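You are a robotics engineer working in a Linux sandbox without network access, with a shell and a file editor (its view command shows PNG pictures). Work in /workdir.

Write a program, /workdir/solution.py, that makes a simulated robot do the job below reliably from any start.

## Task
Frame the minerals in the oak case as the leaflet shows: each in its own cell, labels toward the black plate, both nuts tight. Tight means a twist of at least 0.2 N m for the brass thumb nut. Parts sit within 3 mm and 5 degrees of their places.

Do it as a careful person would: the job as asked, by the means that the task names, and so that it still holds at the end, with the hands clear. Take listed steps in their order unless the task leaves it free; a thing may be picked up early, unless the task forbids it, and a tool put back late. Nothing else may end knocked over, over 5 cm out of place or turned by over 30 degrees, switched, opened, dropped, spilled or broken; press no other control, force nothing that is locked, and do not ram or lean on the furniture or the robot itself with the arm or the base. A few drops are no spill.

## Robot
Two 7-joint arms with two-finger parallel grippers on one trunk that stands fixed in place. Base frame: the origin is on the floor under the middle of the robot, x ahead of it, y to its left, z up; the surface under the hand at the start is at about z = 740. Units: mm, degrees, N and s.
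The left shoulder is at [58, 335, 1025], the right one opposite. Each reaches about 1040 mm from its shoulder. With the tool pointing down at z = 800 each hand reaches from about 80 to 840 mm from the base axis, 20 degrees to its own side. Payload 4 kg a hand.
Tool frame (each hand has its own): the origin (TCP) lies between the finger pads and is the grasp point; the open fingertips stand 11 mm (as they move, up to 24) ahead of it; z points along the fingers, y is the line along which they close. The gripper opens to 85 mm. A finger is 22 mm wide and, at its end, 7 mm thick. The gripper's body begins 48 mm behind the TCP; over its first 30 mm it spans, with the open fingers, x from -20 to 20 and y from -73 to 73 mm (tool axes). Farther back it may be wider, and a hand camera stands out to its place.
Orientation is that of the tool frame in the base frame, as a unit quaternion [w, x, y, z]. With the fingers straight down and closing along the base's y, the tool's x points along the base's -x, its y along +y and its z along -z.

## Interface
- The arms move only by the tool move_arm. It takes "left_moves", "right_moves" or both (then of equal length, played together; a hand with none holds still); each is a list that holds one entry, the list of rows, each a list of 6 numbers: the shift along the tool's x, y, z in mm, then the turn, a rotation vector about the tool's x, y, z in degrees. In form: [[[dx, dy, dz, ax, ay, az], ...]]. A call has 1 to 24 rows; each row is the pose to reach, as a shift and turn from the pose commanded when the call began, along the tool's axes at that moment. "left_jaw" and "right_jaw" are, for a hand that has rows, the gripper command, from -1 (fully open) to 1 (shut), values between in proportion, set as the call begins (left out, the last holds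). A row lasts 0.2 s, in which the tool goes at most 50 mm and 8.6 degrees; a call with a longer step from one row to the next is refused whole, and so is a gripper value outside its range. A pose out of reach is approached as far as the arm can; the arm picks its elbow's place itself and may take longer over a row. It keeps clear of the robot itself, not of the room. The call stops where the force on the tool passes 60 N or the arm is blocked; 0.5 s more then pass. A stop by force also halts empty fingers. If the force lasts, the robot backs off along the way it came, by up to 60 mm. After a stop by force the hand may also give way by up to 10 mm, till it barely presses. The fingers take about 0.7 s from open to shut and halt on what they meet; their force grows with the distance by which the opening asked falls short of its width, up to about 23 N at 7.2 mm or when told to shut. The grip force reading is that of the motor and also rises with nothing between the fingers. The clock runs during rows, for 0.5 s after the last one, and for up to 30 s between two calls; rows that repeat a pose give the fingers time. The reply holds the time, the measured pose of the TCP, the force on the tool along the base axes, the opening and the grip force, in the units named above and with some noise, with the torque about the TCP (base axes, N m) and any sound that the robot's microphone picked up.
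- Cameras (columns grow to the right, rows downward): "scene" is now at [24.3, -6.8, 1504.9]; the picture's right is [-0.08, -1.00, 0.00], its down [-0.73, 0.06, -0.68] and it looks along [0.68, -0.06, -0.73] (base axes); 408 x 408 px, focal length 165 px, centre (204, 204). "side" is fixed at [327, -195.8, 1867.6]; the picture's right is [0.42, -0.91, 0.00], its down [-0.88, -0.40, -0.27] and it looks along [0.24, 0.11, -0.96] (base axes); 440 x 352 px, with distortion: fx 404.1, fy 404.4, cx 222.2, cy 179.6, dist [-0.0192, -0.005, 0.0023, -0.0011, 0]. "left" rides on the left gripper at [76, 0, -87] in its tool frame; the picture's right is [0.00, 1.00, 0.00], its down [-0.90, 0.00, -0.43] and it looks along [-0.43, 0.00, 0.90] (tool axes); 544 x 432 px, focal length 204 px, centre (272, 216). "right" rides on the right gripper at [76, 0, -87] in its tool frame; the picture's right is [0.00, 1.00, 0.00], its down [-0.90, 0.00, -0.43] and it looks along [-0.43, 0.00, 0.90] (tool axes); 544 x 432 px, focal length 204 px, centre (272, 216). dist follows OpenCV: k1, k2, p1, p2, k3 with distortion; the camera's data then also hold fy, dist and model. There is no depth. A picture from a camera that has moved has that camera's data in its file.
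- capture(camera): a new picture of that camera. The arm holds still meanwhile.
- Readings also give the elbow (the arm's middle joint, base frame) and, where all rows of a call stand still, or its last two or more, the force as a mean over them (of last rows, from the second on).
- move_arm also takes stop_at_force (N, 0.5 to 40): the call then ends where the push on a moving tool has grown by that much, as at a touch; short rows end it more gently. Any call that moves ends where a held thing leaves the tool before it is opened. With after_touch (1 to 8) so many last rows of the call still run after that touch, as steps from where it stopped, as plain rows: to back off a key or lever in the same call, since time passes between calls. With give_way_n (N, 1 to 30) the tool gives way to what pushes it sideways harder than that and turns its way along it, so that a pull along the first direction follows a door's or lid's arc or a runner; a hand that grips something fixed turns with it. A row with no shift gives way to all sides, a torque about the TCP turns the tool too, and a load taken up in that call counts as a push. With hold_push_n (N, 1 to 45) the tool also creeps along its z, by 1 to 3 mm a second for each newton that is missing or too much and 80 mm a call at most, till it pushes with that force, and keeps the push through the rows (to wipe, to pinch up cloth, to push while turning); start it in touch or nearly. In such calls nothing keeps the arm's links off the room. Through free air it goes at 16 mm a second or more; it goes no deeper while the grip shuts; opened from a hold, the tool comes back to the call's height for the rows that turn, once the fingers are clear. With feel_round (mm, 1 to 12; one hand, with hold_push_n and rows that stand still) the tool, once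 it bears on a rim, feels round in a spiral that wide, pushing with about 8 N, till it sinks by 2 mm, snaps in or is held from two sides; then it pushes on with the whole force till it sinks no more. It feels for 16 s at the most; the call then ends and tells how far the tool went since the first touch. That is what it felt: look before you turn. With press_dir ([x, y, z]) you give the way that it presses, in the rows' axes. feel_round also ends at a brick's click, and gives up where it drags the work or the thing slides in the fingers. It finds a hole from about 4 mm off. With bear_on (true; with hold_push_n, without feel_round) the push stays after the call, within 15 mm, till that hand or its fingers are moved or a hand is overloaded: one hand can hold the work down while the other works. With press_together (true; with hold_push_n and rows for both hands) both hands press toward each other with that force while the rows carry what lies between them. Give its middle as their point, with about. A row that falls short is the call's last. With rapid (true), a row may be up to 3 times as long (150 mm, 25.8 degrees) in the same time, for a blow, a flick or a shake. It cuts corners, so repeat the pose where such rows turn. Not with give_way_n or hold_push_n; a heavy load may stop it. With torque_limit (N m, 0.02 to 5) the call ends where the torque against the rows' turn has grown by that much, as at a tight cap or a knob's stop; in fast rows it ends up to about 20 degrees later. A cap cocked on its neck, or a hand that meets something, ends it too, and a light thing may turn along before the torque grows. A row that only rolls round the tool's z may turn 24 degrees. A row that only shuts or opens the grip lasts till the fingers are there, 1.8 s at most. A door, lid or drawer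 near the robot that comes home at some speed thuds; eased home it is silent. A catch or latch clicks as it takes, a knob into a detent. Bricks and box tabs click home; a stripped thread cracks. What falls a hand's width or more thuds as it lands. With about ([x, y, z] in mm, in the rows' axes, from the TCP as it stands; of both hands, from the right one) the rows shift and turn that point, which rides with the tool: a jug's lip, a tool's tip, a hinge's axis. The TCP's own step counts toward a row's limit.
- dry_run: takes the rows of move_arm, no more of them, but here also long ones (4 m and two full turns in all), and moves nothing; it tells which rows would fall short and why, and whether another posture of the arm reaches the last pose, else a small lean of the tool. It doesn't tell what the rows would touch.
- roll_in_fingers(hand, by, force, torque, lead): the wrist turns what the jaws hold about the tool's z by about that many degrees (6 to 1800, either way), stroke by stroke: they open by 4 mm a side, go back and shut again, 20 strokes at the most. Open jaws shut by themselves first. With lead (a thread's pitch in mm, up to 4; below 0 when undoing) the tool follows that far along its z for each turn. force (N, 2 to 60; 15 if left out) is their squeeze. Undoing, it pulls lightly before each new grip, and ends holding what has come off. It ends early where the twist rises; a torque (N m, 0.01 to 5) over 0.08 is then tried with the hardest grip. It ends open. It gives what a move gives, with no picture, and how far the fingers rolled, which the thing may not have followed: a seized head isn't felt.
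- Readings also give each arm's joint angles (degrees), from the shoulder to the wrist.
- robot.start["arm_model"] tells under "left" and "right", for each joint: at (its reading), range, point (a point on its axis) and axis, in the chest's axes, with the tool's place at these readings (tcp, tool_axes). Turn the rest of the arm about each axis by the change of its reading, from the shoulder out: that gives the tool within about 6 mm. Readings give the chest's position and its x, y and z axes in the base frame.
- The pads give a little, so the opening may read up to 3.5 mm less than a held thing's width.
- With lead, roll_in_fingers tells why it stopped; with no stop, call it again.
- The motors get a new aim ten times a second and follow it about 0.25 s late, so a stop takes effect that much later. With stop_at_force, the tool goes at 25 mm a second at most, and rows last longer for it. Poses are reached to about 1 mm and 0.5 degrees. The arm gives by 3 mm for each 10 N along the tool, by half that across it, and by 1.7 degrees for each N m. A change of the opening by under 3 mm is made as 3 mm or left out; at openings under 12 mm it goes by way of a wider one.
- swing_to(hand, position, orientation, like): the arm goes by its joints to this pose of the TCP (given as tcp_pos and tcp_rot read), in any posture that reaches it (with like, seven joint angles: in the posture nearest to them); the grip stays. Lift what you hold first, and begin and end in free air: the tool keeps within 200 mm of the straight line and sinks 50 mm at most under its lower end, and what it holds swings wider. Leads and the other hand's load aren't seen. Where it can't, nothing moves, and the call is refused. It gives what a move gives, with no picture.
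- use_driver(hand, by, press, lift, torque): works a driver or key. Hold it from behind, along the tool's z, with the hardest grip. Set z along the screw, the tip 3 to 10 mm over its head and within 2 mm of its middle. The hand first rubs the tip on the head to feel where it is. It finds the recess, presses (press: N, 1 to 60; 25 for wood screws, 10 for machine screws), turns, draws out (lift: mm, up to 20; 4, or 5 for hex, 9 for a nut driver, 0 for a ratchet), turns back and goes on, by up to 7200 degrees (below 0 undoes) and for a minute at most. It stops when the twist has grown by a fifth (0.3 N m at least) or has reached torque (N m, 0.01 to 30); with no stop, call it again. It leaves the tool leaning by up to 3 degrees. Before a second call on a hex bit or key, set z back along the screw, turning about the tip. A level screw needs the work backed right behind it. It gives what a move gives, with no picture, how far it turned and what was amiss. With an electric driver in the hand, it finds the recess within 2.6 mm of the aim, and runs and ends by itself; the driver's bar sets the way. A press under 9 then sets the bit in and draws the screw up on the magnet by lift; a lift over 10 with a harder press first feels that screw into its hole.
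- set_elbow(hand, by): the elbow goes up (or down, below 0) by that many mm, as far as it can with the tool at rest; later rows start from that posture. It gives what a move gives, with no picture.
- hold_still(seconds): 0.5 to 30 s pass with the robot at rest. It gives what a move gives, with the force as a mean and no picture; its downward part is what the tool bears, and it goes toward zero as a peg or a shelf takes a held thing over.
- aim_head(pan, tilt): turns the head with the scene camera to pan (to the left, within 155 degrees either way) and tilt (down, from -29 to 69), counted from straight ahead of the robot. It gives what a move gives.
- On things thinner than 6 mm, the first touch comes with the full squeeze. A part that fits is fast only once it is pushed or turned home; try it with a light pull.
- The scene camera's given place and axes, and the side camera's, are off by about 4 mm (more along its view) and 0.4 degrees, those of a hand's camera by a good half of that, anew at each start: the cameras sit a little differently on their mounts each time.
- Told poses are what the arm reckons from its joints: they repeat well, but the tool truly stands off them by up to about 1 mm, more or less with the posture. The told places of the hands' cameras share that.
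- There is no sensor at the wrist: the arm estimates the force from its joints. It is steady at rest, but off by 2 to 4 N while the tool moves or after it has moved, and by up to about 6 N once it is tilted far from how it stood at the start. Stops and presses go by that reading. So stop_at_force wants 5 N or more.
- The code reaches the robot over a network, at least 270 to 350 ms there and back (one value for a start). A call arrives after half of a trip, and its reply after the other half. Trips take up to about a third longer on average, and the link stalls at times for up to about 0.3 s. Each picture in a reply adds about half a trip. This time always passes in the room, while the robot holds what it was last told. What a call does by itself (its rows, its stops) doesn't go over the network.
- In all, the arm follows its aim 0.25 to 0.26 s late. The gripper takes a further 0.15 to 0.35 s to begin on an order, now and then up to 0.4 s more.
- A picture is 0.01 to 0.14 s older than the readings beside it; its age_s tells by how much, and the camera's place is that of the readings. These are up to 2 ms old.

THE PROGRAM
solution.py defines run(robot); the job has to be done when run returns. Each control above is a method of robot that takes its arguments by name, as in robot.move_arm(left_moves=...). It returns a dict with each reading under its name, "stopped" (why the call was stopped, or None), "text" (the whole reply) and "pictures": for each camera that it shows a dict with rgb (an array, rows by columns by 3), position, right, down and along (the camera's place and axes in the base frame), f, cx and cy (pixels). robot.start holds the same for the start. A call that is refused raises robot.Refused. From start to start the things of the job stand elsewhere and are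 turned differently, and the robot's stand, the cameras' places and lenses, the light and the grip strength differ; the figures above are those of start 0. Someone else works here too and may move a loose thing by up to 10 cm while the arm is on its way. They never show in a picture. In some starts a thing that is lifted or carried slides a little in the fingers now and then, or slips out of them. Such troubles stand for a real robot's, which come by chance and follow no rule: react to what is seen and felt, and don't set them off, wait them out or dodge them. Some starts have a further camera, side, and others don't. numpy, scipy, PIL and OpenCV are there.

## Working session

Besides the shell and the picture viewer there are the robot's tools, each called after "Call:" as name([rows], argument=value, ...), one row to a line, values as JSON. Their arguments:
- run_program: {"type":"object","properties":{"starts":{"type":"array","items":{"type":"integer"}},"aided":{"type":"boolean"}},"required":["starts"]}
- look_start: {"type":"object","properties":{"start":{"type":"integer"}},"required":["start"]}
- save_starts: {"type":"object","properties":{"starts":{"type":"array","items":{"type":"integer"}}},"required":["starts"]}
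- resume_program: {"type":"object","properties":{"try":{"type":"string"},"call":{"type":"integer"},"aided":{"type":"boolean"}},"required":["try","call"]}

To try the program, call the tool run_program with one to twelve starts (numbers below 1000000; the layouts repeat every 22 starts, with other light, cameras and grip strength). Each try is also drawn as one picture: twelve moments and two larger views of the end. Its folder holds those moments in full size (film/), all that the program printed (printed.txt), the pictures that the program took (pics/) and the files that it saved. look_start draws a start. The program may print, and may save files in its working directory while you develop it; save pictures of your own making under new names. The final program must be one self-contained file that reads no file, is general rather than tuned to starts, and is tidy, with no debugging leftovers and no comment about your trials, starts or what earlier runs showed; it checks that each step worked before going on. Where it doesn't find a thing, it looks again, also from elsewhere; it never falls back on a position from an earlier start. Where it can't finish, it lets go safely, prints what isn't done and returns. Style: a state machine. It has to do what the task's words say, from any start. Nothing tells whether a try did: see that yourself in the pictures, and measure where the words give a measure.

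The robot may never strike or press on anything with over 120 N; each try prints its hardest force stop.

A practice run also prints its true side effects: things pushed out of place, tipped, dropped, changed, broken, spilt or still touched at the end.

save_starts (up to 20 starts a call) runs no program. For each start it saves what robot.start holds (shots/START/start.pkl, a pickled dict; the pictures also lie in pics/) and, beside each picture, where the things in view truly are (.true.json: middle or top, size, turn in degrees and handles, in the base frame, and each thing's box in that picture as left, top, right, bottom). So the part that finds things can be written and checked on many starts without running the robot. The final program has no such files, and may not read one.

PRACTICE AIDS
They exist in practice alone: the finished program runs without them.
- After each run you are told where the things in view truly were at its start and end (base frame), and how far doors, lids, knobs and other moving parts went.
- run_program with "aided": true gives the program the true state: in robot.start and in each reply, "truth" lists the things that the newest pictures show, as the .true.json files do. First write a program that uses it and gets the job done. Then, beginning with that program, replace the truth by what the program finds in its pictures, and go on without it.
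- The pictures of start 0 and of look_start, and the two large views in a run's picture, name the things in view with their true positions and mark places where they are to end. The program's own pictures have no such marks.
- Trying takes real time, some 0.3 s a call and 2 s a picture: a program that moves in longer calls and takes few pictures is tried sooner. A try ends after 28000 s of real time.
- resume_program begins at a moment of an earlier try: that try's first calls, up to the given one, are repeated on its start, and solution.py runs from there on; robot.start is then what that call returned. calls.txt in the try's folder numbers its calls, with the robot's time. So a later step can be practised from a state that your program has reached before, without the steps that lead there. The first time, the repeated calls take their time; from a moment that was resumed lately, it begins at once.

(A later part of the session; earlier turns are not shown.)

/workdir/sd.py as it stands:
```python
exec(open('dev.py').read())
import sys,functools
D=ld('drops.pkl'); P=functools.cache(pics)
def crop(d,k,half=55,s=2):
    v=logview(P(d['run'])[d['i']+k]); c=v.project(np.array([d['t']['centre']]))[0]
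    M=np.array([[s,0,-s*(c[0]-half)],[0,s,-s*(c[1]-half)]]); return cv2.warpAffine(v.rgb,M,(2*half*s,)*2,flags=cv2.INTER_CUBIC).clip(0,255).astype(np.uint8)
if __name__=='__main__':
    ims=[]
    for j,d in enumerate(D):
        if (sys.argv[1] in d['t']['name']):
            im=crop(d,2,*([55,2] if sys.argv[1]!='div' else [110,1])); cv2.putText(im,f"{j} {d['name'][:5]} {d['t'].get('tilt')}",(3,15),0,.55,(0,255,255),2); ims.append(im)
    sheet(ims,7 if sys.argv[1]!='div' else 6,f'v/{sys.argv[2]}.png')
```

```bash
cd /workdir; sed -n 381,700p src/g_job.py
```

```text
        self.held = None
        arm.jaws(arm.opening + 8)
        if self.errand is Errand.FIT:
            return self.verify
        arm.jaws(self.plan.grip.opening + 6)
        arm.move(backed(arm.tool, STAND_OFF), step=6)
        self.rise()
        part.pose = self.plan.place
        return self.survey if self.errand is Errand.RESCUE else self.choose

    def verify(self):
        """Checks from above that the part sits in its place."""
        arm = self.arm
        self.rise()
        for shift in (0, -30):
            arm.move(pose(shift) @ arm.tool, rest=2)
            if self.sits_right([arm.look()]):
                return self.tick_off
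        self.part.pose = self.case @ self.part.goal
        return self.recover

    def tick_off(self):
        self.part.done = True
        self.lost_at, self.bad_picks, self.misses = [], [], 0
        return self.choose

    # ---- Ending ----

    def withdraw(self):
        """Puts back what a hand still holds, and takes both hands away."""
        if self.held is not None:
            self.take_on(Errand.ASIDE, self.plan_back())
            with contextlib.suppress(Slipped):
                self.carry()
                self.set_aside()
            self.release()
        if self.arm:
            self.rise()
        self.use(None)
        return self.report

    def report(self):
        left = [part.name for part in self.parts if not part.done]
        faults = self.doubts + ["Not done: " + ", ".join(left)] * bool(left)
        print("\n".join(faults) or "The case is filled and closed, and both nuts are tight.")

    # ---- Planning ----

    def other_parts(self):
        return [(self.case @ part.goal if part.done else part.pose, part.kind.shape.boxes + part.kind.shape.panes)
                for part in self.parts if part is not self.part and part.pose is not None]

    def obstacles(self):
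        """Everything but the part in hand."""
        return [(self.case, CASE.boxes), *self.surroundings, *self.stands, *self.other_parts()]

    def was_lost_at(self, T):
        return any(gap(T, other)[0] < 5 for other in self.lost_at)

    def errands(self):
        """What may be done with the part, the best first, each with its plan or None."""
        part, start = self.part, self.part.pose
        if lean_of(start) < 6 and abs(start[2, 3] - self.board) < 2.5 and not self.was_lost_at(start):
            part.pose = pose(*start[:2, 3], self.board, rz=yaw_of(start))
            yield Errand.FIT, self.plan_to_case(part.pose)
            yield Errand.ASIDE, self.plan_aside()
        on_stud = at_height(self.case @ part.goal, start[2, 3])
        if part.kind is THUMB_NUT and lean_of(start) < 15 and gap(start, on_stud)[0] < 4:
            yield Errand.TIGHTEN, self.plan_to_case(on_stud)
        plan = self.plan_rescue(self.arms, start)
        yield Errand.PASS if plan and holds_edgewise(plan.grip) else Errand.RESCUE, plan
        if part.kind.shape in FEET:
            yield Errand.PUSH, push_plan(self.arms, part.kind, start, self.bench, self.obstacles())

    def take_on(self, errand, plan):
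        self.errand, self.plan = errand, plan
        self.seat = inv(at_height(self.case, self.board)) @ plan.place
        self.case = at_height(self.case, plan.arm.board)

    def plan_to_case(self, start):
        kind = self.part.kind
        grips = kind.grips[:1] if kind is THUMB_NUT else kind.grips
        return best_plan(self.arms, kind, grips, start, self.case @ self.part.goal, self.board, self.obstacles())

    def plan_aside(self):
        """The best way to a free spot from which the part can be taken to the case."""
        kind, obstacles, options = self.part.kind, self.obstacles(), []
        for place in free_places(kind.shape, [0], self.bench, obstacles, 25 if kind is THUMB_NUT else 14):
            second = self.plan_to_case(place)
            first = second and best_plan(self.arms, kind, kind.grips, self.part.pose, place, self.board, obstacles)
            if first:
                detour = gap(first.start, place)[0] + gap(place, second.place)[0]
                options.append(first._replace(cost=first.cost + second.cost + detour / 200))
        return next(iter(easiest_first(options)), None)

    def plan_rescue(self, arms, start, in_the_way=()):
        """A way to take a part that lies any way up to the board, or else to the other hand."""
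        kind, obstacles = self.part.kind, self.obstacles()
        picks = (plan for plan in rescue_picks(arms, kind, start, self.bench, [*obstacles, *in_the_way])
                 if all(max(gap(plan.pick, bad)) > 12 for bad in self.bad_picks))
        plans = (to_meeting(plan, self.board) if holds_edgewise(plan.grip) else to_free_place(plan, kind, self.bench, obstacles)
                 for plan in itertools.islice(picks, 30))
        return next(filter(None, plans), None)

    def plan_back(self):
        """A way to set the held part down: on a free spot, or where it was taken."""
        plan = self.plan
        free = not holds_edgewise(plan.grip) and to_free_place(plan, self.part.kind, self.bench, self.obstacles())
        return free or plan._replace(place=plan.start @ plan.grip.tilt)

    def over_case(self, arm, yaw, lean):
        """A pose that looks down on the case, leaning toward the shoulder as much more as the arm needs."""
        axis = np.cross(self.case[:3, 3] - arm.chain.shoulder, Z)
        upright = pose(*self.case[:3, 3], rz=wrap(yaw_of(self.case), 180) + yaw) @ pose(-45, 0, RIM + 115) @ DOWN
        for more in range(0, 45, 3):
            tool = about(apply(self.case, RIM * Z), axis / norm(axis) * (lean + more)) @ upright
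            if arm.chain.slack(tool) > 20 and arm.chain.posture(tool) is not None:
                break
        return tool

    def over_seat(self, height):
        """The tool's pose that holds the part so high over its seat."""
        return raised(self.case @ self.seat, height) @ inv(self.held)

    def load(self):
        """The held part's corners in the tool frame."""
        return apply(self.held, self.part.kind.shape.corners())

    def sag(self, tool):
        """How much higher the tool has to be for the hand and the held part to pass over everything."""
        return self.board + CARRY_HEIGHT - apply(tool, np.r_[self.load(), hand_points(self.plan.grip.width)])[:, 2].min()

    def heights(self):
        """How high the held part's marks stand over their seats."""
        return apply(inv(self.case @ self.seat) @ self.arm.tool @ self.held, self.part.kind.marks)[:, 2]

    # ---- Moving ----

    def use(self, arm):
        """Takes the other hand out of this one's way."""
        for other in self.arms:
            rest = pose(350, min(other.sign * 400, LEFTMOST), 1030) @ DOWN
            if other is not arm and gap(other.tool, rest)[0] > 10:
                other.swing(rest)
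        self.arm = arm

    def rise(self):
        """Goes straight up to where the hand may swing."""
        arm = self.arm
        lack = self.board + TRAVEL + 35 - arm.tool[2, 3]
        if lack > 60:
            arm.move(raised(arm.tool, 30), step=8)
            lack -= 30
        if lack > 0:
            arm.move(arm.chain.within_reach(raised(arm.tool, lack)), rest=2)

    def stand_off(self, plan):
        """Brings the hand from above to where it points at the part."""
        arm, start = plan.arm, backed(plan.pick, STAND_OFF)
        arm.swing(arm.chain.within_reach(at_height(start, max(start[2, 3] + 40, self.board + TRAVEL + 50))))
        arm.jaws(plan.grip.opening)
        arm.move(start, step=15, rest=2)

    def take_hold(self, plan, excess):
        """Goes in and shuts the fingers. Unless they find the part's width, or up to that much more, it lets go and draws back."""
        arm, width, start = plan.arm, plan.grip.width, plan.arm.tool
        arm.move(plan.pick, step=8, rest=1, stop_at_force=10)
        if gap(arm.tool, plan.pick)[0] < 4.5:
            arm.jaws(0)
            if -0.5 - width / 3 < arm.opening - width < excess:
                return True
            arm.jaws(plan.grip.opening)
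        self.bad_picks.append(plan.pick)
        arm.move(start, step=8)
        return False

    def shift(self, target, **options):
        """Moves the held part and checks that it is still there."""
        self.arm.move(target, **options)
        self.check_grip()

    def check_grip(self):
        if self.arm.opening < self.plan.grip.width / 2:
            raise Slipped

    def feel_past(self, guide, trials):
        """Tries the part on a guide, farther and farther round the aim, till it sinks past it."""
        kind = self.part.kind
        for radius, turn in TRIALS[:trials]:
            offset = pose(*apply(pose(rz=turn), radius * X))
            aim = self.case @ offset @ inv(self.case) @ self.over_seat(guide + 4)
            self.arm.settle(aim, apply(self.held, kind.marks), kind.aim)
            self.shift(raised(self.arm.tool, -12), step=1.5, stop_at_force=5)
            if self.heights().mean() < guide - kind.sinks:
                self.seat = offset @ self.seat
                return True
            self.shift(raised(aim, 2), step=3)
        return False

    def lower(self):
        """Lowers the part gently, levelling it while its end still shows. Tells whether it got down to its seat."""
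        if self.heights().mean() > 28:
            self.shift(self.over_seat(23), step=3, stop_at_force=6)
            self.see_part()
        for near_enough in (2.5, 4.5, 7.0):
            self.shift(self.over_seat(-1.5), step=3, stop_at_force=6)
            if self.heights().mean() < near_enough:
                return True
            self.wiggle(0.8, 1)
        return False

    def work_in(self, guide):
        """Wiggles the part down past a guide. Where it catches it tips in the fingers, so both ends are watched."""
        for size in (0.8, 1.3):
            self.wiggle(size, self.heights().max() - guide + 3.5)
            self.see_part()
            before = self.heights()
            if before.max() < guide - self.part.kind.sinks:
                return True
            self.shift(raised(self.arm.tool, -3), step=3, stop_at_force=6, rest=1)
            self.see_part()
            both_sank = (before - self.heights()).min() > 1.5
            if self.heights().max() < guide - (1 if both_sank else 3.5):
                return True
            if np.ptp(self.heights()) > 12:
                break
        return False

    def wiggle(self, size, depth):
        shares = np.arange(1, 25) / 24
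        steps = [pose(*size * np.array([1.5 * np.sin(3 * a), 1.2 * np.sin(2 * a)]), -depth * share, rz=size * 0.5 * np.sin(a))
                 for share, a in zip(shares, 2 * np.pi * shares)]
        self.arm.play([six(self.held @ step @ inv(self.held)) for step in steps])
        self.check_grip()

    # ---- Measuring ----

    def landmark(self):
        """What shows where the case is, and its height in the case's frame."""
        closed = any(part.done and part.kind is GLAZED for part in self.parts)
        return (FRONT, RIM) if closed else (CASE, 0.0)

    def look_round(self, spot):
        """Views of a spot on the board from several sides, by the nearer hand."""
        self.use(min(self.arms, key=lambda arm: norm(spot - arm.chain.shoulder[:2])))
        arm, views = self.arm, []
        ahead = spot - arm.chain.shoulder[:2]
        arm.jaws(FULLY_OPEN)
        for turn, back in ((-85, 110), (-25, 170), (0, 40), (25, 170), (85, 110)):
            bearing = np.degrees(np.arctan2(ahead[1], ahead[0])) + turn
            tool = arm.chain.within_reach(pose(*spot, self.board, rz=bearing) @ pose(-back, 0, 160, ry=-25) @ DOWN)
            arm.swing(drawn_clear(arm, tool, self.surroundings))
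            views.append(arm.look())
        return views

    def find_fallen(self, views, spot):
        """Where the views show the part near the spot, the clearest find first."""
        found = locate(views, self.part.kind.tumbled, np.r_[spot, self.arm.board], self.obstacles())
        return [Find(merit, share, raised(stood_up(T) if shape in FEET else T, self.board - self.arm.board), shape)
                for merit, share, T, shape in found
                if share > 0.5 and inside(apply(T, shape.lattice((0.2, 0.5, 0.8))), self.other_parts(), 5).mean() < 0.6]

    def recognise(self, views, tile):
        """Puts right which specimen a tile is and where its label lies. Tells whether both were as thought."""
        loose = [part for part in self.parts if part.kind is SPECIMEN and not part.done]
        turn = label_turn(views, tile)
        tile = tile @ pose(rz=turn)
        owner = loose[unlike_stones(views, [tile], [part.name for part in loose]).argmin()]
        self.part.pose, self.part.seen = owner.pose, owner.seen
        owner.pose, owner.seen = tile, True
        return owner is self.part and turn == 0

    def search_case(self, views):
        """Finds the case anywhere on the bench; each view is asked by itself, as the cameras may still be off."""
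        shape, height = self.landmark()
        (_, T), = guesses(views, shape, self.board + height, 180, 1)
        T, _ = fit(views, shape, T, (3, 3, 0, 0, 0, 3))
        if np.median([fit([view], shape, T, (4, 4, 4, 0, 0, 3), (8, 5, 3, 1.5))[1] for view in views]) < 0.72:
            return False
        before = 0.0 if self.case is None else yaw_of(self.case)
        self.case = pose(*T[:2, 3], self.board, rz=before + wrap(yaw_of(T) - before, 180))
        return True

    def refit_case(self, views, blockers, spread=(1.5, 1.5, 0.4, 0, 0, 0.4), reaches=(5, 3, 1.5)):
        shape, height = self.landmark()
        seen, share = fit(views, shape, at_height(self.case, self.arm.board + height), spread, reaches, blockers)
        if share > 0.55:
            self.case = raised(seen, -height)
        return share > 0.55

    def see_part(self, reaches=(8, 5, 3, 1.5)):
        """Measures how the part lies in the fingers."""
        view, kind = self.arm.look(), self.part.kind
        pads = apply(inv(self.held), (fingertip(self.plan.grip.width) - 6) * Z)
        seen, share = fit([view], kind.shape, view.tool @ self.held, kind.play, reaches, self.obstacles(), pads)
        if share > 0.3:
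            self.held = inv(view.tool) @ seen
        return view

    def see_both(self, close=False):
        """Measures the case, and the held part if it shows against it, in one picture. Tells whether the case is there."""
        view = self.arm.look() if self.part.kind is SPECIMEN else self.see_part()
        blockers = [(view.tool @ self.held, self.part.kind.shape.boxes)]
        if close:
            return self.refit_case([view], blockers, (1, 1, 0.4, 0, 0, 0.3), (3, 1.5))
        return self.refit_case([view], blockers)

    def sits_right(self, views):
        """Whether the views show the part in its place."""
        kind = self.part.kind
        if kind is not GLAZED:
            self.refit_case(views, [])
        seat = self.case @ self.part.goal
        shape, turn = LABEL if kind is SPECIMEN else kind.shape, kind is not THUMB_NUT
        seen, share = fit(views, shape, seat, (1.5, 1.5, 1, turn, turn, 2 * turn), blockers=self.obstacles())
        return share > 0.55 and np.abs(apply(inv(seat) @ seen, kind.marks) - kind.marks).max() < 3.5


def run(robot):
    Job(robot).run()
```

```bash
cd /workdir; cat tkin.py; cat tjob.py; cat devlog.py; cat build.py; cat ed.py
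```

```text
from tjob import *
ARMS={a.side:a for a in mkjob(0).arms}
def err(ax,off):
    T=np.eye(4)
    for p,a,o in zip(*ax,off): T=T@about(p,a*o)
    return T
for run in sys.argv[1:]:
    L=pics('runs/'+run); s0,K=ld(f'runs/{run}/kept.pkl'); st=K[min(K)]; C=st['area']; told={g['side']:g['mount'] for g in L[:8]}; cal={s:m[1] for s,m in zip(('right','left'),st['mounts'])}
    chains={s:Chain(s0['arm_model'][s],frame(s0['chest axes'],s0['chest position'])) for s in told}
    G_=[g for g in L if g['tag'].strip() in('survey','calibrate')][-20:]; M=[]; AX=[]
    for g in G_:
        v=logview(g,cal[g['side']]); M.append(Match(v,CASE,fit([v],CASE,C,(5,5,5,1,1,1))[0],1.5)); c=chains[g['side']]; AX.append(c.forward(c.posture(g['tool']))[1:])
    def cams(v):
        P={'right':v[4:19],'left':v[19:34]}
        return [pose(*P[g['side']][12:])@err(ax,P[g['side']][6:12])@g['tool']@told[g['side']]@pose(*P[g['side']][:6]) for g,ax in zip(G_,AX)]
    def misses(v): return np.concatenate([m.misses(C@pose(*v[:3],rz=v[3]),c) for m,c in zip(M,cams(v))])
    out=[]
    for js,bs in((1e-3,1),(.2,1e-3),(.2,.5)):
        sp=np.r_[10,10,10,5,np.tile([2,2,3.5,.3,.3,.3,.2]+[js]*5+[bs]*3,2)]; v=np.zeros(34)
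        for sc in(8,2,.6): v=solve(misses,lambda v:v/sp,v,sc)
        T=C@pose(*v[:3],rz=v[3]); R=[]
        for m,c in zip(M,cams(v)): m.view.camera=c; R.append(six(inv(T)@fit([m.view],CASE,T,(3,3,3,0,0,1),(3,1.5))[0])[[0,1,2,5]])
        out.append(np.abs(R).max(0))
        if bs<.01: vv=v; TT=T
    t=[t for t in L[0]['truth'] if 'case' in t['name']][0]
    print(run,*out,'J',vv[10:16],vv[25:31],(TT[:3,3]-(*t['centre'][:2],749)).round(1),flush=True)
"""offline Job from truth"""
exec(open('dev.py').read())
for _f in ('f_plan.py','g_job.py'): exec(compile(open('src/'+_f).read(),_f,'exec'))
from truth import truth
import sys,time,types,re
def mkjob(s,done=0):
    T=truth(s); j=Job(types.SimpleNamespace(start=ld(f'shots/{s}/start.pkl')))
    get=lambda n:[pose(t['centre'][0],t['centre'][1],749,rz=t['yaw']+90) for t in T if t['name'].startswith(n)]
    j.case=j.bench=get('oak spec')[0]
    P=get('long')+sorted(get('short'),key=lambda P:P[1,3])+[get(n.split()[0])[0] for n in STONES]+get('glazed')+sorted(get('brass'),key=lambda P:P[0,3])
    for i,(p,Q) in enumerate(zip(j.parts,P)): p.pose,p.seen,p.done=Q,True,i<done
    j.surroundings=[(j.bench,LEAFLET)]+[(j.bench,[b]) for b in BESIDE_BOARD]; j.stands=[(p.pose,[b]) for p in j.parts[:4] for b in FEET[p.kind.shape]]
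    for a in j.arms: a.board=749
    return j
def d(j,pl):
    C=j.case; H=pl.grip.hand; tipp=apply(H,(0,0,fingertip(pl.grip.width)))
    pitch=np.degrees(np.arcsin(H[2,0])); turn=yaw_of(pl.place@H)-yaw_of(C)
    sl=min(pl.arm.chain.slack(pl.pick),pl.arm.chain.slack(raised(pl.put,60)))
    return f"{pl.arm.side[0].upper()}{turn:.0f}/{pitch:.0f}"+(f"y{tipp[1]:.0f}" if abs(tipp[1])>1 else '')+(f't{abs(np.degrees(pl.grip.tilt[0,2])):.0f}' if abs(pl.grip.tilt[0,2])>.01 else '')+(f"s{sl:.0f}" if sl<30 else '')
def first(j): return next((o for o in j.errands() if o[1]),(None,None))
if __name__=='__main__':
  for s in (eval(sys.argv[1]) if sys.argv[1:] else range(22)):
    j=mkjob(s); out=[]; t0=time.time()
    for p in j.parts:
        j.part=p
        for k in range(3):
            e,pl=first(j)
            if pl is None: out.append('NONE'); break
            if e is Errand.FIT: out.append(d(j,pl)); break
            out.append(f'[{e.name} {d(j,pl)} {apply(inv(j.case),pl.place[:3,3])[:2].round().astype(int)}]'); p.pose=pl.place
        p.done=True
    print(s,' '.join(out).replace('-0','0'),round(time.time()-t0,1),flush=True)


# ---- development logging ----
import pickle, time, traceback, sys, base64
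np.set_printoptions(suppress=True, precision=2, linewidth=220)
PICS=[]; _F=open('log.txt','w'); _T0=time.time()
def log(*a): print(*a,file=_F,flush=True)
class Spy:
    def __init__(s, robot, n=0): s.r=robot; s.start=robot.start; s.Refused=robot.Refused; s.n=n; s.last=robot.start
    def __getattr__(s, name):
        f=getattr(s.r,name)
        def g(**kw):
            try: rep=f(**kw)
            except s.Refused as e: log('  REFUSED',name,e,{k:v for k,v in kw.items() if 'moves' not in k}); raise
            s.n+=1; s.last=rep
            if name!='capture':
                side=kw.get('hand') or ('left' if 'left_moves' in kw else 'right'); fr=sys._getframe(1); who=[]
                while fr and len(who)<3:
                    if fr.f_code.co_name not in('play','move','shift','run','state','traced','try_swing'): who.append(fr.f_code.co_name)
                    if fr.f_code.co_name=='traced': break
                    fr=fr.f_back
                w,x,y,z=rep[side+'_tcp_rot']; rot=(Rotation.from_quat([x,y,z,w])*Rotation.from_matrix(DOWN[:3,:3])).as_rotvec(degrees=True)
                extra=[l[:110] for l in rep['text'].split('\n') if l.startswith(('sound','fingers rolled')) or l.split(':')[0] not in rep]
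                log(f'  #{s.n}','<'.join(who),side[0],rep['time'],np.array(rep[side+'_tcp_pos']),rot.round(1),'F',np.array(rep[side+'_ft_force']),'w',rep[side+'_gripper_width'],rep[side+'_finger_force'],np.array(rep[side+'_joint angles']).round().astype(int),(rep['stopped'] or '').replace('the force on the tool changed by as much as was asked','TOUCH').split('; the commanded')[0][:110],extra or '')
            return rep
        return g
_look=Arm.look
def look(a):
    v=_look(a); v.id=len(PICS)
    PICS.append(dict(tag=JOB.tag,side=a.side,rgb=v.rgb.astype(np.uint8),tool=v.tool,mount=a.mount,w=a.opening,n=a.robot.n,fits=[],truth=a.robot.last.get('truth'),f=v.f))
    return v
Arm.look=look
NAMES={id(globals()[n]):n for n in('CASE','TILE','LABEL','FRONT','NUT','LONG_DIVIDER','SHORT_DIVIDER','LYING_LONG','LYING_SHORT','TUMBLED_TILE','TUMBLED_NUT')}
_fit=fit
def fit(views,shape,T,spread,reaches=(5,3,1.5),blockers=(),centre=(0,0,0)):
    Q,sh=_fit(views,shape,T,spread,reaches,blockers,centre); who=sys._getframe(1).f_code.co_name
    if who not in('search','<listcomp>','best_fit','search_case','locate','<genexpr>'): note(who,views,shape,T,Q,sh,blockers)
    return Q,sh
_best=best_fit
def best_fit(views,shape,T,spread,reaches=(5,3,1.5),blockers=()):
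    Q,sh=_best(views,shape,T,spread,reaches,blockers)
    if len(views)==1 and shape is not CASE: note('best',views,shape,T,Q,sh,blockers)
    return Q,sh
def true(g,Q):
    T=[t for t in g['truth'] or [] if JOB.part.name.split()[-1][:4] in t['name'] and JOB.part.name[:4] in t['name']]
    if not T: return ''
    t=min(T,key=lambda t:norm(t['centre']-Q[:3,3])); return f" TRUE tilt {t.get('tilt')} foot {t['foot_top_z'][0]-755:.0f} yaw {wrap(t['yaw']+90-yaw_of(Q),90):.0f}"
def note(who,views,shape,T,Q,sh,blockers):
    v=views[-1]; PICS[v.id]['fits'].append((NAMES[id(shape)],T,Q,sh,list(blockers),who)); more=''
    if JOB.held is not None and shape is JOB.part.kind.shape: more=f'inhand {six(JOB.plan.grip.hand@inv(v.tool)@Q)} seat {six(inv(JOB.case@JOB.seat)@Q)}'+true(PICS[v.id],Q)
    else: more=f'at {six(Q)[[0,1,2,5]]}'
    log(f'    pic{v.id} {who} {NAMES[id(shape)]} share {sh:.2f} n {Match(v,shape,Q,1.5,blockers).expected} d {six(inv(T)@Q)} {more}')
_loc=locate
def locate(views,shapes,spot,obs):
    r=_loc(views,shapes,spot,obs); T=[t for v in views for t in PICS[v.id]['truth'] or [] if JOB.part.name.split()[-1][:4] in t['name'] and JOB.part.name[:4] in t['name']]
    PICS[views[0].id]['locate']=(spot,obs,[(m,sh,Q,NAMES[id(s)]) for m,sh,Q,s in r[:6]],JOB.other_parts())
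    for m,sh,Q,s in r[:2]:
        more=''
        if T:
            c=apply(Q,(0,0,T[0]['size'][2]/2)); t=min(T,key=lambda t:norm(t['centre']-c)); more=f"TRUE err {c-t['centre']} tilt {t.get('tilt')}"
        log(f'    pic{views[0].id} locate {NAMES[id(s)]} merit {m:.0f} share {sh:.2f} at {(inv(JOB.case)@Q)[:3,3].round()} lean {lean_of(Q):.0f} {more}')
    for m,sh,Q,s in r[:1]:
        for v in views: PICS[v.id]['fits'].append((NAMES[id(s)],Q,Q,sh,list(obs),'locate'))
    return r
_cal=calibrate
def calibrate(views,told,shape,T):
    r=_cal(views,told,shape,T); log('    cal',six(r[0]),six(inv(told)@r[1]),round(r[2],2)); return r
def trace(name):
    f=getattr(Job,name)
    def traced(self):
        self.tag=f'{name} {self.part.name if self.part else ""}'; log(f'{self.tag} [{time.time()-_T0:.0f}s]')
        if name=='choose': keep(self)
        if name=='choose' and time.time()-_T0>LIMIT: raise Stuck('dev time limit')
        r=f(self)
        if name in('choose','hand_over','draw_out') and r.__name__ in('approach','approach_fallen','carry'):
            H=self.plan.grip.hand; log(f'  PLAN {self.part.name} {self.arm.side} aside {self.errand.name} w {self.plan.grip.width}/{self.plan.grip.opening} cost {self.plan.cost:.1f} tip {apply(H,(0,0,fingertip(self.plan.grip.width)))} pitch {np.degrees(np.arcsin(H[2,0])):.0f} tilt {gap(pose(),self.plan.grip.tilt)[1]:.0f} lean {lean_of(self.plan.pick@DOWN):.0f}>{lean_of(self.plan.put@DOWN):.0f} to {six(inv(self.case)@self.plan.place).round()} yaw pick {yaw_of(self.plan.pick):.0f} put {yaw_of(self.plan.place@H):.0f} slack {self.arm.chain.slack(self.plan.pick):.0f} {self.arm.chain.slack(self.plan.place@H):.0f}')
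        if name=='find_parts': log('  case',six(self.case)[[0,1,2,5]],*[f'\n    {p.name} {None if not p.seen else six(p.pose)[[0,1,5]]}' for p in self.parts if not p.done])
        return r
    traced.__name__=name; setattr(Job,name,traced)
for _n in STATES: trace(_n)
def keep(j):
    st=dict(n=j.robot.n,board=j.board,case=j.case,feet=(j.surroundings,j.stands),area=j.bench,lost=j.lost_at,mounts=[(a.told_mount,a.mount,a.chain.__dict__,a.board) for a in j.arms],parts=[(p.pose,p.done,p.seen) for p in j.parts])
    KEPT[j.robot.n]=st
KEPT={}
_play=Arm.play; RNG=np.random.default_rng()
def play(a,rows,opening=None,**o):
    j=JOB; i=j.parts.index(j.part) if j.part else -1
    if i in LAY and j.held is not None and j.tag.startswith('carry'):
        x,y,z,yaw,roll=LAY.pop(i); a.move(a.chain.within_reach(raised(a.tool,70)),step=15); T=j.case@pose(x,y,z,rz=yaw)@pose(ry=roll)
        T=max([T@pose(rz=t)@inv(j.held) for t in j.part.kind.turns],key=lambda T:min(30,a.chain.slack(T))-gap(T,a.tool)[1]/30)
        a.go(a.chain.within_reach(raised(T,max(0,110-z)))); a.move(T,step=12,stop_at_force=8); log('  DROP lay')
        a.jaws(a.opening+30); _play(a,np.zeros((3,6))); a.move(backed(a.tool,45),step=12); a.jaws(0); return
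    if DROP.get(i) and j.held is not None and j.tag.startswith('carry') and j.errand is Errand.FIT:
        far=norm((a.tool[:3,:3]@np.asarray(rows[-1][:3]))[:2])>45; f=DROP[i][0]
        if (f<0)!=far:
            del DROP[i][0]; k=max(1,min(len(rows)-1,int(abs(f)*(len(rows)-2*far)))); _play(a,rows[:k]); log('  DROP',f)
            _play(a,[six(inv(pose(*rows[k-1]))@pose(*r)) for r in rows[k:k+3]],a.opening+14); _play(a,np.zeros((2,6))); _play(a,np.zeros((5,6)),0); return
    _play(a,rows,opening,**o)
Arm.play=play
def verdict(robot):
    T=robot.r.capture(camera='scene').get('truth')
    if not T: return
    c=next(t for t in T if 'case' in t['name']); C=pose(*c['centre'][:2],749,rz=c['yaw']+90); bad=[]
    for p in parts_in_order():
        G_=C@p.goal; U=[t for t in T if p.name.split()[-1][:4] in t['name'] and p.name[:4] in t['name']]
        if not U: bad.append(p.name+' unseen'); continue
        t=min(U,key=lambda t:norm(t['centre']-G_[:3,3])); e=norm(np.r_[t['centre'][:2],t['foot_top_z'][0]]-G_[:3,3]); y=wrap(t['yaw']+90-yaw_of(G_),360 if p.kind is SPECIMEN else 180)*(p.kind is not THUMB_NUT)
        if e>2.9 or abs(y)>4 or t['tilt']>4: bad.append(f'{p.name} {e:.0f}mm {y:.0f}deg')
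    s='VERDICT '+('OK' if not bad else 'BAD '+', '.join(bad[:4])); print(s); log(s)
def run(robot):
    global JOB
    st=pickle.loads(base64.b64decode(STATE)) if STATE else None
    robot=Spy(robot,st['n'] if st else 0)
    if st:
        now=robot.hold_still(seconds=.5) if 0 else robot.r.hold_still(seconds=.5); robot.n+=1
        robot.start={**st['start'],**{k:v for k,v in now.items() if k not in('pictures','chest axes','chest position')}}
    JOB=Job(robot); JOB.tag=''
    global DROP,LAY,SKIP,STOP
    h=int(round(robot.start['pictures']['scene']['position'][2]*10))
    DROP,LAY,SKIP,STOP=[v[h%len(v)] if isinstance(v,list) else v for v in(DROP,LAY,SKIP,STOP)]
    if isinstance(DROP,int): DROP={int(i):[-RNG.uniform(.3,1) if RNG.random()<.2 else RNG.uniform(.1,1)] for i in RNG.choice(15,DROP,replace=False,p=np.array([1.5]+[1]*11+[1.5,1.5,1.5])/17)}
    DROP={i:[(RNG.uniform(*f) if isinstance(f,tuple) else f) for f in (fs if isinstance(fs,list) else [fs])] for i,fs in DROP.items()}
    if SKIP:
        fp=JOB.find_parts
        def find():
            r=fp()
            for i in SKIP:
                p=JOB.parts[i]
                if not p.done: p.done=True; p.goal=inv(JOB.case)@(p.pose if p.pose is not None else pose())
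            return r
        JOB.find_parts=find
    if st:
        for a,(t,m,c,b) in zip(JOB.arms,st['mounts']): a.told_mount,a.mount,a.board=t,m,b; a.chain.__dict__.update(c)
        JOB.board,JOB.case,(JOB.surroundings,JOB.stands),JOB.bench=st['board'],st['case'],st['feet'],st['area']
        JOB.lost_at=st['lost']
        for p,(P,d,sn) in zip(JOB.parts,st['parts']): p.pose,p.done,p.seen=P,d,sn
        first=JOB.survey
        def once(): del JOB.survey; return JOB.choose
        JOB.survey=once
    if STOP:
        choose=JOB.choose
        JOB.choose=lambda: JOB.withdraw if sum(p.done for p in JOB.parts)>=STOP else choose()
    try: JOB.run()
    except Exception: log(traceback.format_exc()); print(traceback.format_exc()[-1500:])
    finally:
        try: verdict(robot)
        except Exception as e: print('no verdict',repr(e)[:80])
        for p in PICS: p['rgb']=cv2.imencode('.jpg',p['rgb'],[cv2.IMWRITE_JPEG_QUALITY,97,cv2.IMWRITE_JPEG_SAMPLING_FACTOR,cv2.IMWRITE_JPEG_SAMPLING_FACTOR_444])[1]
        pickle.dump(PICS,open('log.pkl','wb'))
        s0={k:v for k,v in robot.start.items() if k in('arm_model','chest axes','chest position')}
        s0['pictures']={k:{q:w for q,w in v.items() if q!='rgb'} for k,v in robot.start['pictures'].items()}
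        pickle.dump((s0,KEPT),open('kept.pkl','wb'))
        print(f'calls {robot.n}, pictures {len(PICS)}, {time.time()-_T0:.0f} s real, tries',[p.tries for p in JOB.parts],'surveys',JOB.surveys)
"""build.py [final] [stop=N] [from=RUNDIR:CALL]"""
import sys,glob,re,pickle,base64
opt=dict(a.split('=') if '=' in a else (a,1) for a in sys.argv[1:])
s=''.join(open(f).read() for f in sorted(glob.glob('src/*.py')))
if 'final' not in opt:
    states='survey calibrate find_parts choose approach grasp carry recover align insert start_nut tighten set_aside release verify withdraw set_in draw_out lift seek approach_fallen push hand_over tick_off'.split()
    states+=[x for x in re.findall(r'return self\.(\w+)$',s,re.M) if x not in states and f'def {x}(self):' in s and x!='report']
    st=None
    if 'from' in opt:
        d,n=opt['from'].split(':'); s0,K=pickle.load(open(d+'/kept.pkl','rb')); st=base64.b64encode(pickle.dumps({**K[int(n)],'start':s0}))
    s+=f'\nSTATES={sorted(set(states))}\nSTOP={opt.get("stop",0)}\nSTATE={st!r}\nDROP={opt.get("drop","{}")}\nLAY={opt.get("lay","{}")}\nLIMIT={opt.get("limit",3300)}\nSKIP={opt.get("skip","()")}\n'+open('devlog.py').read()
import symtable,builtins
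def undefined(s):
    top=symtable.symtable(s,'s','exec'); known={x.get_name() for x in top.get_symbols() if x.is_assigned() or x.is_imported() or x.is_namespace()}|set(dir(builtins))|{'JOB'}; out=set(); used=set()
    def walk(t):
        for x in t.get_symbols():
            if x.is_referenced() and x.is_global():
                used.add(x.get_name())
                if x.get_name() not in known: out.add((t.get_name(),x.get_name()))
        for c in t.get_children(): walk(c)
    walk(top)
    attrs=set(re.findall(r'self\.(\w+)',s)); defined=set(re.findall(r'def (\w+)',s))|{a for l in s.split('\n') if re.search(r'[^=<>!]= ',l) for a in re.findall(r'self\.(\w+)',l.rsplit(' = ',1)[0])}|{'grip','place'}
    print('undefined',out,attrs-defined,'unused',known-used-set(dir(builtins))-{'run','JOB'},{d for d in re.findall(r'    def (\w+)',s) if len(re.findall(r'\b'+d+r'\b',s))<2}-{'__getattr__'})
undefined(s)
compile(s,'s','exec'); open('solution.py','w').write(s); print(len(s.split('\n')),'lines')
def sub(f,a,b):
    s=open(f).read(); assert s.count(a)==1,(f,a,s.count(a)); open(f,'w').write(s.replace(a,b))
def between(f,a,b,new):
    s=open(f).read(); i=s.index(a); j=s.index(b,i); open(f,'w').write(s[:i]+new+s[j:])
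A,B,C,D,E,F,G=['src/'+n+'.py' for n in 'a_base b_edges c_parts d_arm e_find f_plan g_job'.split()]

T_='src/e_tumbled.py'
```

```bash
cd /workdir; cat story.py lg.py; cat dev.py; ls runs | tail -30
```

```text
"""story.py RUN : the recoveries in short"""
import sys,re
for run in sys.argv[1:]:
    print('==',run); prev=''; st=[]
    for l in open(f'runs/{run}/log.txt'):
        l=re.sub(r'\s+',' ',l).replace('[ ','[').replace(' ]',']').replace('. ',' ').replace('.]',']').strip(); o=None
        m=re.match(r'([a-z_]+) .*\[(\d+)s\]$',l)
        if m:
            if m[1] in('recover','survey','seek','draw_out','unscrew','push','hand_over','tick_off'): print(m[1].replace('tick_off','OK'),end='\n' if m[1]=='tick_off' else ' ')
        elif l.startswith('PLAN'):
            g=re.match(r'PLAN (.*) (l|r)\w+ aside (\w+) w (\S+) .*lean (\S+) to \[(\S+ \S+)',l); print(('' if g[3]=='FIT' else '\n  ')+f'<{g[1][:5]} {g[2]} {g[3]}'+('' if g[3]=='FIT' else f' w{g[4]} lean {g[5]} to {g[6]}')+'>',end=' ')
        elif ' locate ' in l and ' locate ' not in prev:
            g=re.search(r'pic(\d+) locate (\S+) merit (\S+) share (\S+) at (\[.*?\]) lean (\S+)(?: TRUE err \[(.*?)\] tilt (\S+))?',l)
            e=g[7] and round(sum(float(x)**2 for x in g[7].split())**.5); print(f'(p{g[1]} m{g[3]}/{g[4]} {g[5]} lean {g[6]}; err {e} tilt {g[8]})',end=' ')
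        elif 'DROP' in l: print('DROP',end=' ')
        elif 'left the tool' in l: print('LEFT',end=' ')
        elif 'REFUSED' in l or 'blocked' in l or 'passed 60' in l: print('!!',l[:40],end=' ')
        prev=l
    print()
"""lg.py RUN [from-regex] [n] : compact log"""
import sys,re
L=open(f'runs/{sys.argv[1]}/log.txt').read().split('\n')
a=0
if len(sys.argv)>2:
    pat=sys.argv[2]; k=1
    if '@' in pat: pat,k=pat.split('@'); k=int(k)
    a=[i for i,l in enumerate(L) if re.search(pat,l)][k-1]
n=int(sys.argv[3]) if len(sys.argv)>3 else 60
only=sys.argv[4] if len(sys.argv)>4 else None
for l in L[a:a+n]:
    if only and not re.search(only,l): continue
    l=re.sub(r'\[\s*(-?\d+\s+){6}-?\d+\]','',l)
    l=re.sub(r'(\d\.\d)\d',r'\1',l) if 'share' not in l else re.sub(r'(?<!share )(?<![\d.])(-?\d+\.\d)\d',r'\1',l)
    l=re.sub(r'\s+',' ',l).replace('[ ','[').replace(' ]',']').replace('. ',' ').replace('.]',']').replace('-0 ','0 ').replace('-0]','0]')
    print(l[:230])
import pickle,glob,json,os
from PIL import Image
for _f in ('a_base.py','b_edges.py','c_parts.py','d_arm.py','e_find.py','e_tumbled.py'):
    if os.path.exists('src/'+_f): exec(compile(open('src/'+_f).read(),_f,'exec'))
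campose=camera_pose
a=np.radians(25.48)
NOM=np.eye(4); NOM[:3,:3]=np.c_[[0,1,0],[-np.cos(a),0,-np.sin(a)],[-np.sin(a),0,np.cos(a)]]
NOMS={'left':pose(75.2,.7,-88.1)@NOM,'right':pose(75.0,.4,-87.0)@NOM}
def mkview(p,side,w=85.1,fix=np.zeros(6)):
    v=View(p,campose(p)@inv(NOMS[side]),NOMS[side]@pose(*fix),w); v.side=side; return v
def logview(g,mount=None):
    v=View(dict(rgb=g['rgb'],f=204.3,cx=272,cy=216),g['tool'],g['mount'] if mount is None else mount,g['w']); v.side=g['side']; return v
def loadpic(f):
    p=json.load(open(f[:-4]+'.json')); p['rgb']=np.array(Image.open(f).convert('RGB')); return p
def draw(view,items,s=3,crop=None):
    im=cv2.resize(view.rgb,None,fx=s,fy=s,interpolation=cv2.INTER_CUBIC).clip(0,255).astype(np.uint8)
    for m,T in items:
        if not len(m.points): continue
        r=m.misses(T); uv=view.project(apply(T,m.points))
        for q,e in zip(uv,r):
            cv2.circle(im,tuple(np.round(((q+.5)*s-.5)*8).astype(int)),8,(0,255,0) if abs(e)<.7 else (255,0,0),-1,cv2.LINE_AA,3)
    if crop: im=im[crop[1]*s:crop[3]*s,crop[0]*s:crop[2]*s]
    return im
def sheet(ims,cols,out='v/a.png'):
    h=max(i.shape[0] for i in ims); w=max(i.shape[1] for i in ims)
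    W=np.zeros((h*((len(ims)+cols-1)//cols),w*cols,3),np.uint8)
    for k,i in enumerate(ims): W[h*(k//cols):h*(k//cols)+i.shape[0],w*(k%cols):w*(k%cols)+i.shape[1]]=i
    cv2.imwrite(out,W[...,::-1])
def ld(f): return pickle.load(open(f,'rb'))
np.set_printoptions(suppress=True,precision=2,linewidth=200)
def pics(d):
    L=ld(d+'/log.pkl')
    for g in L: g['rgb']=cv2.imdecode(g['rgb'],1)
    return L
def show(d,ids,cols=2,s=2,crop=None,fits=True):
    L=pics(d); ims=[]
    for i in ids:
        g=L[i]; v=logview(g); it=[(Match(v,globals()[n],Q,1.5,b),Q) for n,T,Q,sh,b,who in g['fits']] if fits else []
        im=np.ascontiguousarray(draw(v,it,s,crop)); cv2.putText(im,f"{i} {g['tag']}",(5,20),0,.7,(255,255,0),2); ims.append(im)
    sheet(ims,cols)
041_start10
041_start11
041_start12
041_start13
041_start14
041_start8
042_start1
042_start10
042_start15
042_start16
042_start17
042_start18
042_start19
042_start2
042_start20
042_start21
042_start7
042_start9
043_start200
043_start201
043_start202
043_start203
043_start204
043_start205
043_start206
043_start207
043_start208
043_start209
043_start210
043_start211
```

```bash
cd /workdir; python story.py 043_start203 043_start205 043_start207 043_start208 | cut -c1-220 | head -170
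```

```text
== 043_start203
survey <long  r FIT> OK
<short r FIT> OK
<short r FIT> DROP recover survey <short l FIT> OK
<short l FIT> DROP recover survey seek (p61 m208/0.95 [9 -21 8] lean 23; err 22 tilt 0) (p66 m119/0.60 [-113 -68 17] lean 153; err 118 tilt 0) survey seek (p79 m158/0.86 [-11 -14 12] lean 40; err 15 tilt 0) (p84 m100/0.7
  <short l RESCUE w4/32 lean 0>0 to 89 435> recover survey <short l FIT> OK
<ameth l FIT> OK
<pyrit r FIT> LEFT recover survey <pyrit l FIT> DROP recover survey seek (p132 m258/0.64 [30 31 35] lean 174; err 84 tilt 104) (p137 m160/0.61 [-28 29 28] lean 178; err 57 tilt 104) survey seek (p150 m189/0.60 [30 33 36]
== 043_start205
survey <long  r FIT> OK
<short r FIT> OK
<short l FIT> DROP recover survey seek (p44 m270/0.98 [107 11 2] lean 91; err 2 tilt 90) (p49 m350/0.99 [106 11 2] lean 91; err 2 tilt 90) 
  <short r PASS w22.0/34 lean 1>90 to -71 67> !! REFUSED swing_to it found no way there;  hand_over 
  <short l RESCUE w4/32 lean 0>0 to 150 375> survey <short l FIT> OK
<short l FIT> OK
<ameth l FIT> OK
<pyrit r FIT> DROP recover survey seek (p93 m196/0.70 [29 -33 26] lean 172; err 94 tilt 0) (p98 m161/0.58 [-30 -30 29] lean 177; err 94 tilt 0) survey seek (p111 m-41/0.34 [-72 33 15] lean 91; err 102 tilt 0) (p116 m230/
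== 043_start207
survey <long  r FIT> DROP recover survey seek (p30 m582/1.00 [69 -0 46] lean 2; err 0 tilt 0) 
  <long  r RESCUE w4/32 lean 0>0 to 30 -465> survey <long  r FIT> OK
<short r FIT> OK
<short r FIT> OK
<short l FIT> OK
<ameth l FIT> OK
<pyrit l FIT> DROP recover survey seek (p90 m336/0.81 [-30 -30 30] lean 177; err 177 tilt 31) (p95 m255/0.71 [-31 -32 31] lean 175; err 177 tilt 31) survey seek (p108 m198/0.66 [-30 33 30] lean 175; err 120 tilt 31) (p11
  <pyrit r RESCUE w55.0/70 lean 26>70 to 43 465> recover survey seek (p126 m27/0.44 [32 325 26] lean 99; err 212 tilt 10) survey seek (p139 m-76/0.31 [95 525 14] lean 70; err 418 tilt 10) survey seek (p152 m23/0.43 [4 27
== 043_start208
survey <long  l FIT> OK
<short l FIT> OK
<short l FIT> OK
<short l FIT> DROP recover survey seek (p51 m279/0.98 [123 133 5] lean 12; err 3 tilt 4) (p56 m324/1.00 [120 132 5] lean 6; err 1 tilt 4) 
  <short l RESCUE w4/32 lean 4>0 to 180 301> survey <short l FIT> OK
<ameth l FIT> OK
<pyrit l FIT> DROP recover survey seek (p93 m251/0.73 [-30 32 30] lean 174; err 165 tilt 123) (p98 m354/0.86 [-30 -30 29] lean 176; err 222 tilt 123) survey seek (p111 m254/0.78 [-31 92 31] lean 175; err 112 tilt 123) (p
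```

```bash
cd /workdir; python story.py 043_start203 043_start205 043_start207 043_start208 | grep -E "pyrit|==|short l FIT> DROP"
```

```text
== 043_start203
<short l FIT> DROP recover survey seek (p61 m208/0.95 [9 -21 8] lean 23; err 22 tilt 0) (p66 m119/0.60 [-113 -68 17] lean 153; err 118 tilt 0) survey seek (p79 m158/0.86 [-11 -14 12] lean 40; err 15 tilt 0) (p84 m100/0.79 [-52 75 25] lean 25; err 96 tilt 0) 
<pyrit r FIT> LEFT recover survey <pyrit l FIT> DROP recover survey seek (p132 m258/0.64 [30 31 35] lean 174; err 84 tilt 104) (p137 m160/0.61 [-28 29 28] lean 178; err 57 tilt 104) survey seek (p150 m189/0.60 [30 33 36] lean 174; err 81 tilt 104) (p155 m185/0.65 [-28 29 30] lean 175; err 56 tilt 104) survey seek (p168 m169/0.70 [30 -92 26] lean 174; err 186 tilt 104) (p173 m186/0.69 [-30 -32 30] lean 175; err 114 tilt 104) survey seek (p186 m152/0.59 [-29 30 30] lean 174; err 55 tilt 104) 
== 043_start205
<short l FIT> DROP recover survey seek (p44 m270/0.98 [107 11 2] lean 91; err 2 tilt 90) (p49 m350/0.99 [106 11 2] lean 91; err 2 tilt 90) 
<pyrit r FIT> DROP recover survey seek (p93 m196/0.70 [29 -33 26] lean 172; err 94 tilt 0) (p98 m161/0.58 [-30 -30 29] lean 177; err 94 tilt 0) survey seek (p111 m-41/0.34 [-72 33 15] lean 91; err 102 tilt 0) (p116 m230/0.66 [-30 -30 31] lean 175; err 95 tilt 0) (p121 m210/0.65 [-30 -33 31] lean 175; err 94 tilt 0) survey seek (p134 m124/0.58 [30 -92 27] lean 178; err 147 tilt 0) (p139 m278/0.77 [-30 -92 31] lean 174; err 151 tilt 0) survey seek (p152 m240/0.76 [-29 -92 28] lean 179; err 150 tilt 0) (p157 m66/0.47 [39 -92 31] lean 111; err 151 tilt 0) 
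== 043_start207
<pyrit l FIT> DROP recover survey seek (p90 m336/0.81 [-30 -30 30] lean 177; err 177 tilt 31) (p95 m255/0.71 [-31 -32 31] lean 175; err 177 tilt 31) survey seek (p108 m198/0.66 [-30 33 30] lean 175; err 120 tilt 31) (p113 m251/0.69 [-30 -31 31] lean 176; err 177 tilt 31) 
  <pyrit r RESCUE w55.0/70 lean 26>70 to 43 465> recover survey seek (p126 m27/0.44 [32 325 26] lean 99; err 212 tilt 10) survey seek (p139 m-76/0.31 [95 525 14] lean 70; err 418 tilt 10) survey seek (p152 m23/0.43 [4 272 74] lean 156; err 139 tilt 10) survey seek (p165 m-108/0.30 [6 278 69] lean 22; err 134 tilt 10) 
== 043_start208
<short l FIT> DROP recover survey seek (p51 m279/0.98 [123 133 5] lean 12; err 3 tilt 4) (p56 m324/1.00 [120 132 5] lean 6; err 1 tilt 4) 
<pyrit l FIT> DROP recover survey seek (p93 m251/0.73 [-30 32 30] lean 174; err 165 tilt 123) (p98 m354/0.86 [-30 -30 29] lean 176; err 222 tilt 123) survey seek (p111 m254/0.78 [-31 92 31] lean 175; err 112 tilt 123) (p116 m263/0.77 [-30 92 29] lean 178; err 113 tilt 123) survey seek (p129 m333/0.81 [-30 -30 29] lean 176; err 222 tilt 123) (p134 m284/0.75 [-30 -30 30] lean 175; err 222 tilt 123) survey seek (p147 m284/0.82 [-30 32 30] lean 175; err 165 tilt 123) (p152 m358/0.85 [-30 -30 30] lean 176; err 222 tilt 123) 
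```

```bash
cd /workdir; cat tseek.py; cat tl.sh; cat tloc.py | head -50
```

```text
"""tseek.py NAME RUN... : locate again on the logged seeks"""
from tjob import *
name=sys.argv[1]
for run in sys.argv[2:]:
    run,_,only=run.partition(':'); L=pics('runs/'+run)
    for i,g in enumerate(L):
        if 'locate' not in g or not re.search(name,g['tag']) or only and i not in eval(only+','): continue
        pn=g['tag'].split(' ',1)[1]; kind=next(p.kind for p in parts_in_order() if p.name==pn)
        V=[logview(h) for h in L[i:i+5]]; spot,obs=g['locate'][:2]; t0=time.time(); r=locate(V,kind.tumbled,spot,obs)
        T=[t for h in L[i:i+5] for t in h['truth'] if pn.split()[-1][:4] in t['name'] and pn[:4] in t['name']]; c=(0,0,T[0]['size'][2]/2)
        def f(e):
            p=apply(e[2],c); t=min(T,key=lambda t:norm(t['centre']-p)); return f"{e[0]:.0f}/{e[1]:.2f} e{norm(p-t['centre']):.1f} {lean_of(e[2]):.0f}/{t.get('tilt')}"
        print(run,i,pn[:5],' | '.join(map(f,r[:1]+[e for e in r if e[2][:3,2]@r[0][2][:3,2]<.5][:1]+[e for e in r if gap(e[2],r[0][2])[0]>35][:1])),f'{time.time()-t0:.0f}s',flush=True)
export OMP_NUM_THREADS=1; N=$(python -c "import pickle;print(len(pickle.load(open('drops.pkl','rb'))))"); (python tloc.py "range(${1:-0},$N,2)" > /tmp/a.txt 2>&1 & python tloc.py "range(${1:-0}+1,$N,2)" >/tmp/b.txt 2>&1; wait); sort -n /tmp/a.txt /tmp/b.txt
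from sd import *
import time
def known(d):
    """obstacles from truth: level things other than the fallen one; other fallen ones as boxes"""
    K=ld(d['run']+'/kept.pkl')[1]; k=K[min(K)]; obs=[(k['case'],CASE.boxes),(k['case'],LEAFLET),*k['feet']]
    for t in d['all']:
        n=t['name']; sh=LONG_DIVIDER if 'long' in n else SHORT_DIVIDER if 'short' in n else FRONT if 'glazed' in n else NUT if 'nut' in n else TILE if n.endswith('specimen') else None
        if t is d['t'] or sh is None: continue
        if not t.get('tilt'): obs.append((pose(*t['centre'][:2],t['foot_top_z'][0]-749+k['board'],rz=t['yaw']+90),sh.boxes))
        else:
            for j,e in enumerate(D):
                if e['run']==d['run'] and e['t']['name']==n and norm(np.subtract(e['t']['centre'],t['centre']))<2.5 and os.path.exists(f'/tmp/ok{j}.pkl'): obs.append((ld(f'/tmp/ok{j}.pkl'),sh.boxes))
    return obs,k['board']
_se=straight_edges
def cached(views,tint,spot,obs):
    f=f'/tmp/edges{j}.pkl'
    if not os.path.exists(f): pickle.dump(_se(views,tint,spot,obs),open(f,'wb'))
    return ld(f)
import sd; sd.straight_edges=cached
if __name__=='__main__':
  ims=[]; R={}
  for j in (eval(sys.argv[1]) if sys.argv[1:] else range(len(D))):
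    d=D[j]; n=d['t']['name']; sh=(LONG_DIVIDER,LYING_LONG) if 'long' in n else (SHORT_DIVIDER,LYING_SHORT) if 'short' in n else (FRONT,) if 'glazed' in n else (TUMBLED_NUT,) if 'nut' in n else (TUMBLED_TILE,)
    views=[logview(g) for g in P(d['run'])[d['i']:d['i']+5]]; obs,board=known(d); t0=time.time()
    r=locate(views,sh,np.r_[d['spot'],board],obs); c=(0,0,d['t']['size'][2]/2)
    def who(T):
        p=apply(T,c); t=min(d['all'],key=lambda t:norm(t['centre']-p)); return t,norm(t['centre']-p)
    r=[e for e in r if who(e[2])[0] is d['t'] or who(e[2])[1]>25 or not who(e[2])[0].get('tilt')]
    f=lambda e:f"{e[0]:.0f}/{e[1]:.2f} e{norm(apply(e[2],c)-d['t']['centre']):.1f} t{lean_of(e[2]):.0f}"+(str(apply(inv(obs[0][0])@e[2],c).round().astype(int)) if norm(apply(e[2],c)-d['t']['centre'])>35 else '')
    ok=r and norm(apply(r[0][2],c)-d['t']['centre'])<3 and abs(lean_of(r[0][2])-d['t'].get('tilt',0))<5
    far=[e for e in r if norm(apply(e[2],c)-d['t']['centre'])>35]
    print(j,n[:5],d['t'].get('tilt'),'ok ' if ok else 'BAD',' | '.join(map(f,r[:1]+[e for e in r if e[2][:3,2]@r[0][2][:3,2]<.9][:1]+far[:1])),f'{time.time()-t0:.0f}s',flush=True)
    if ok: pickle.dump(r[0][2],open(f'/tmp/ok{j}.pkl','wb'))
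```

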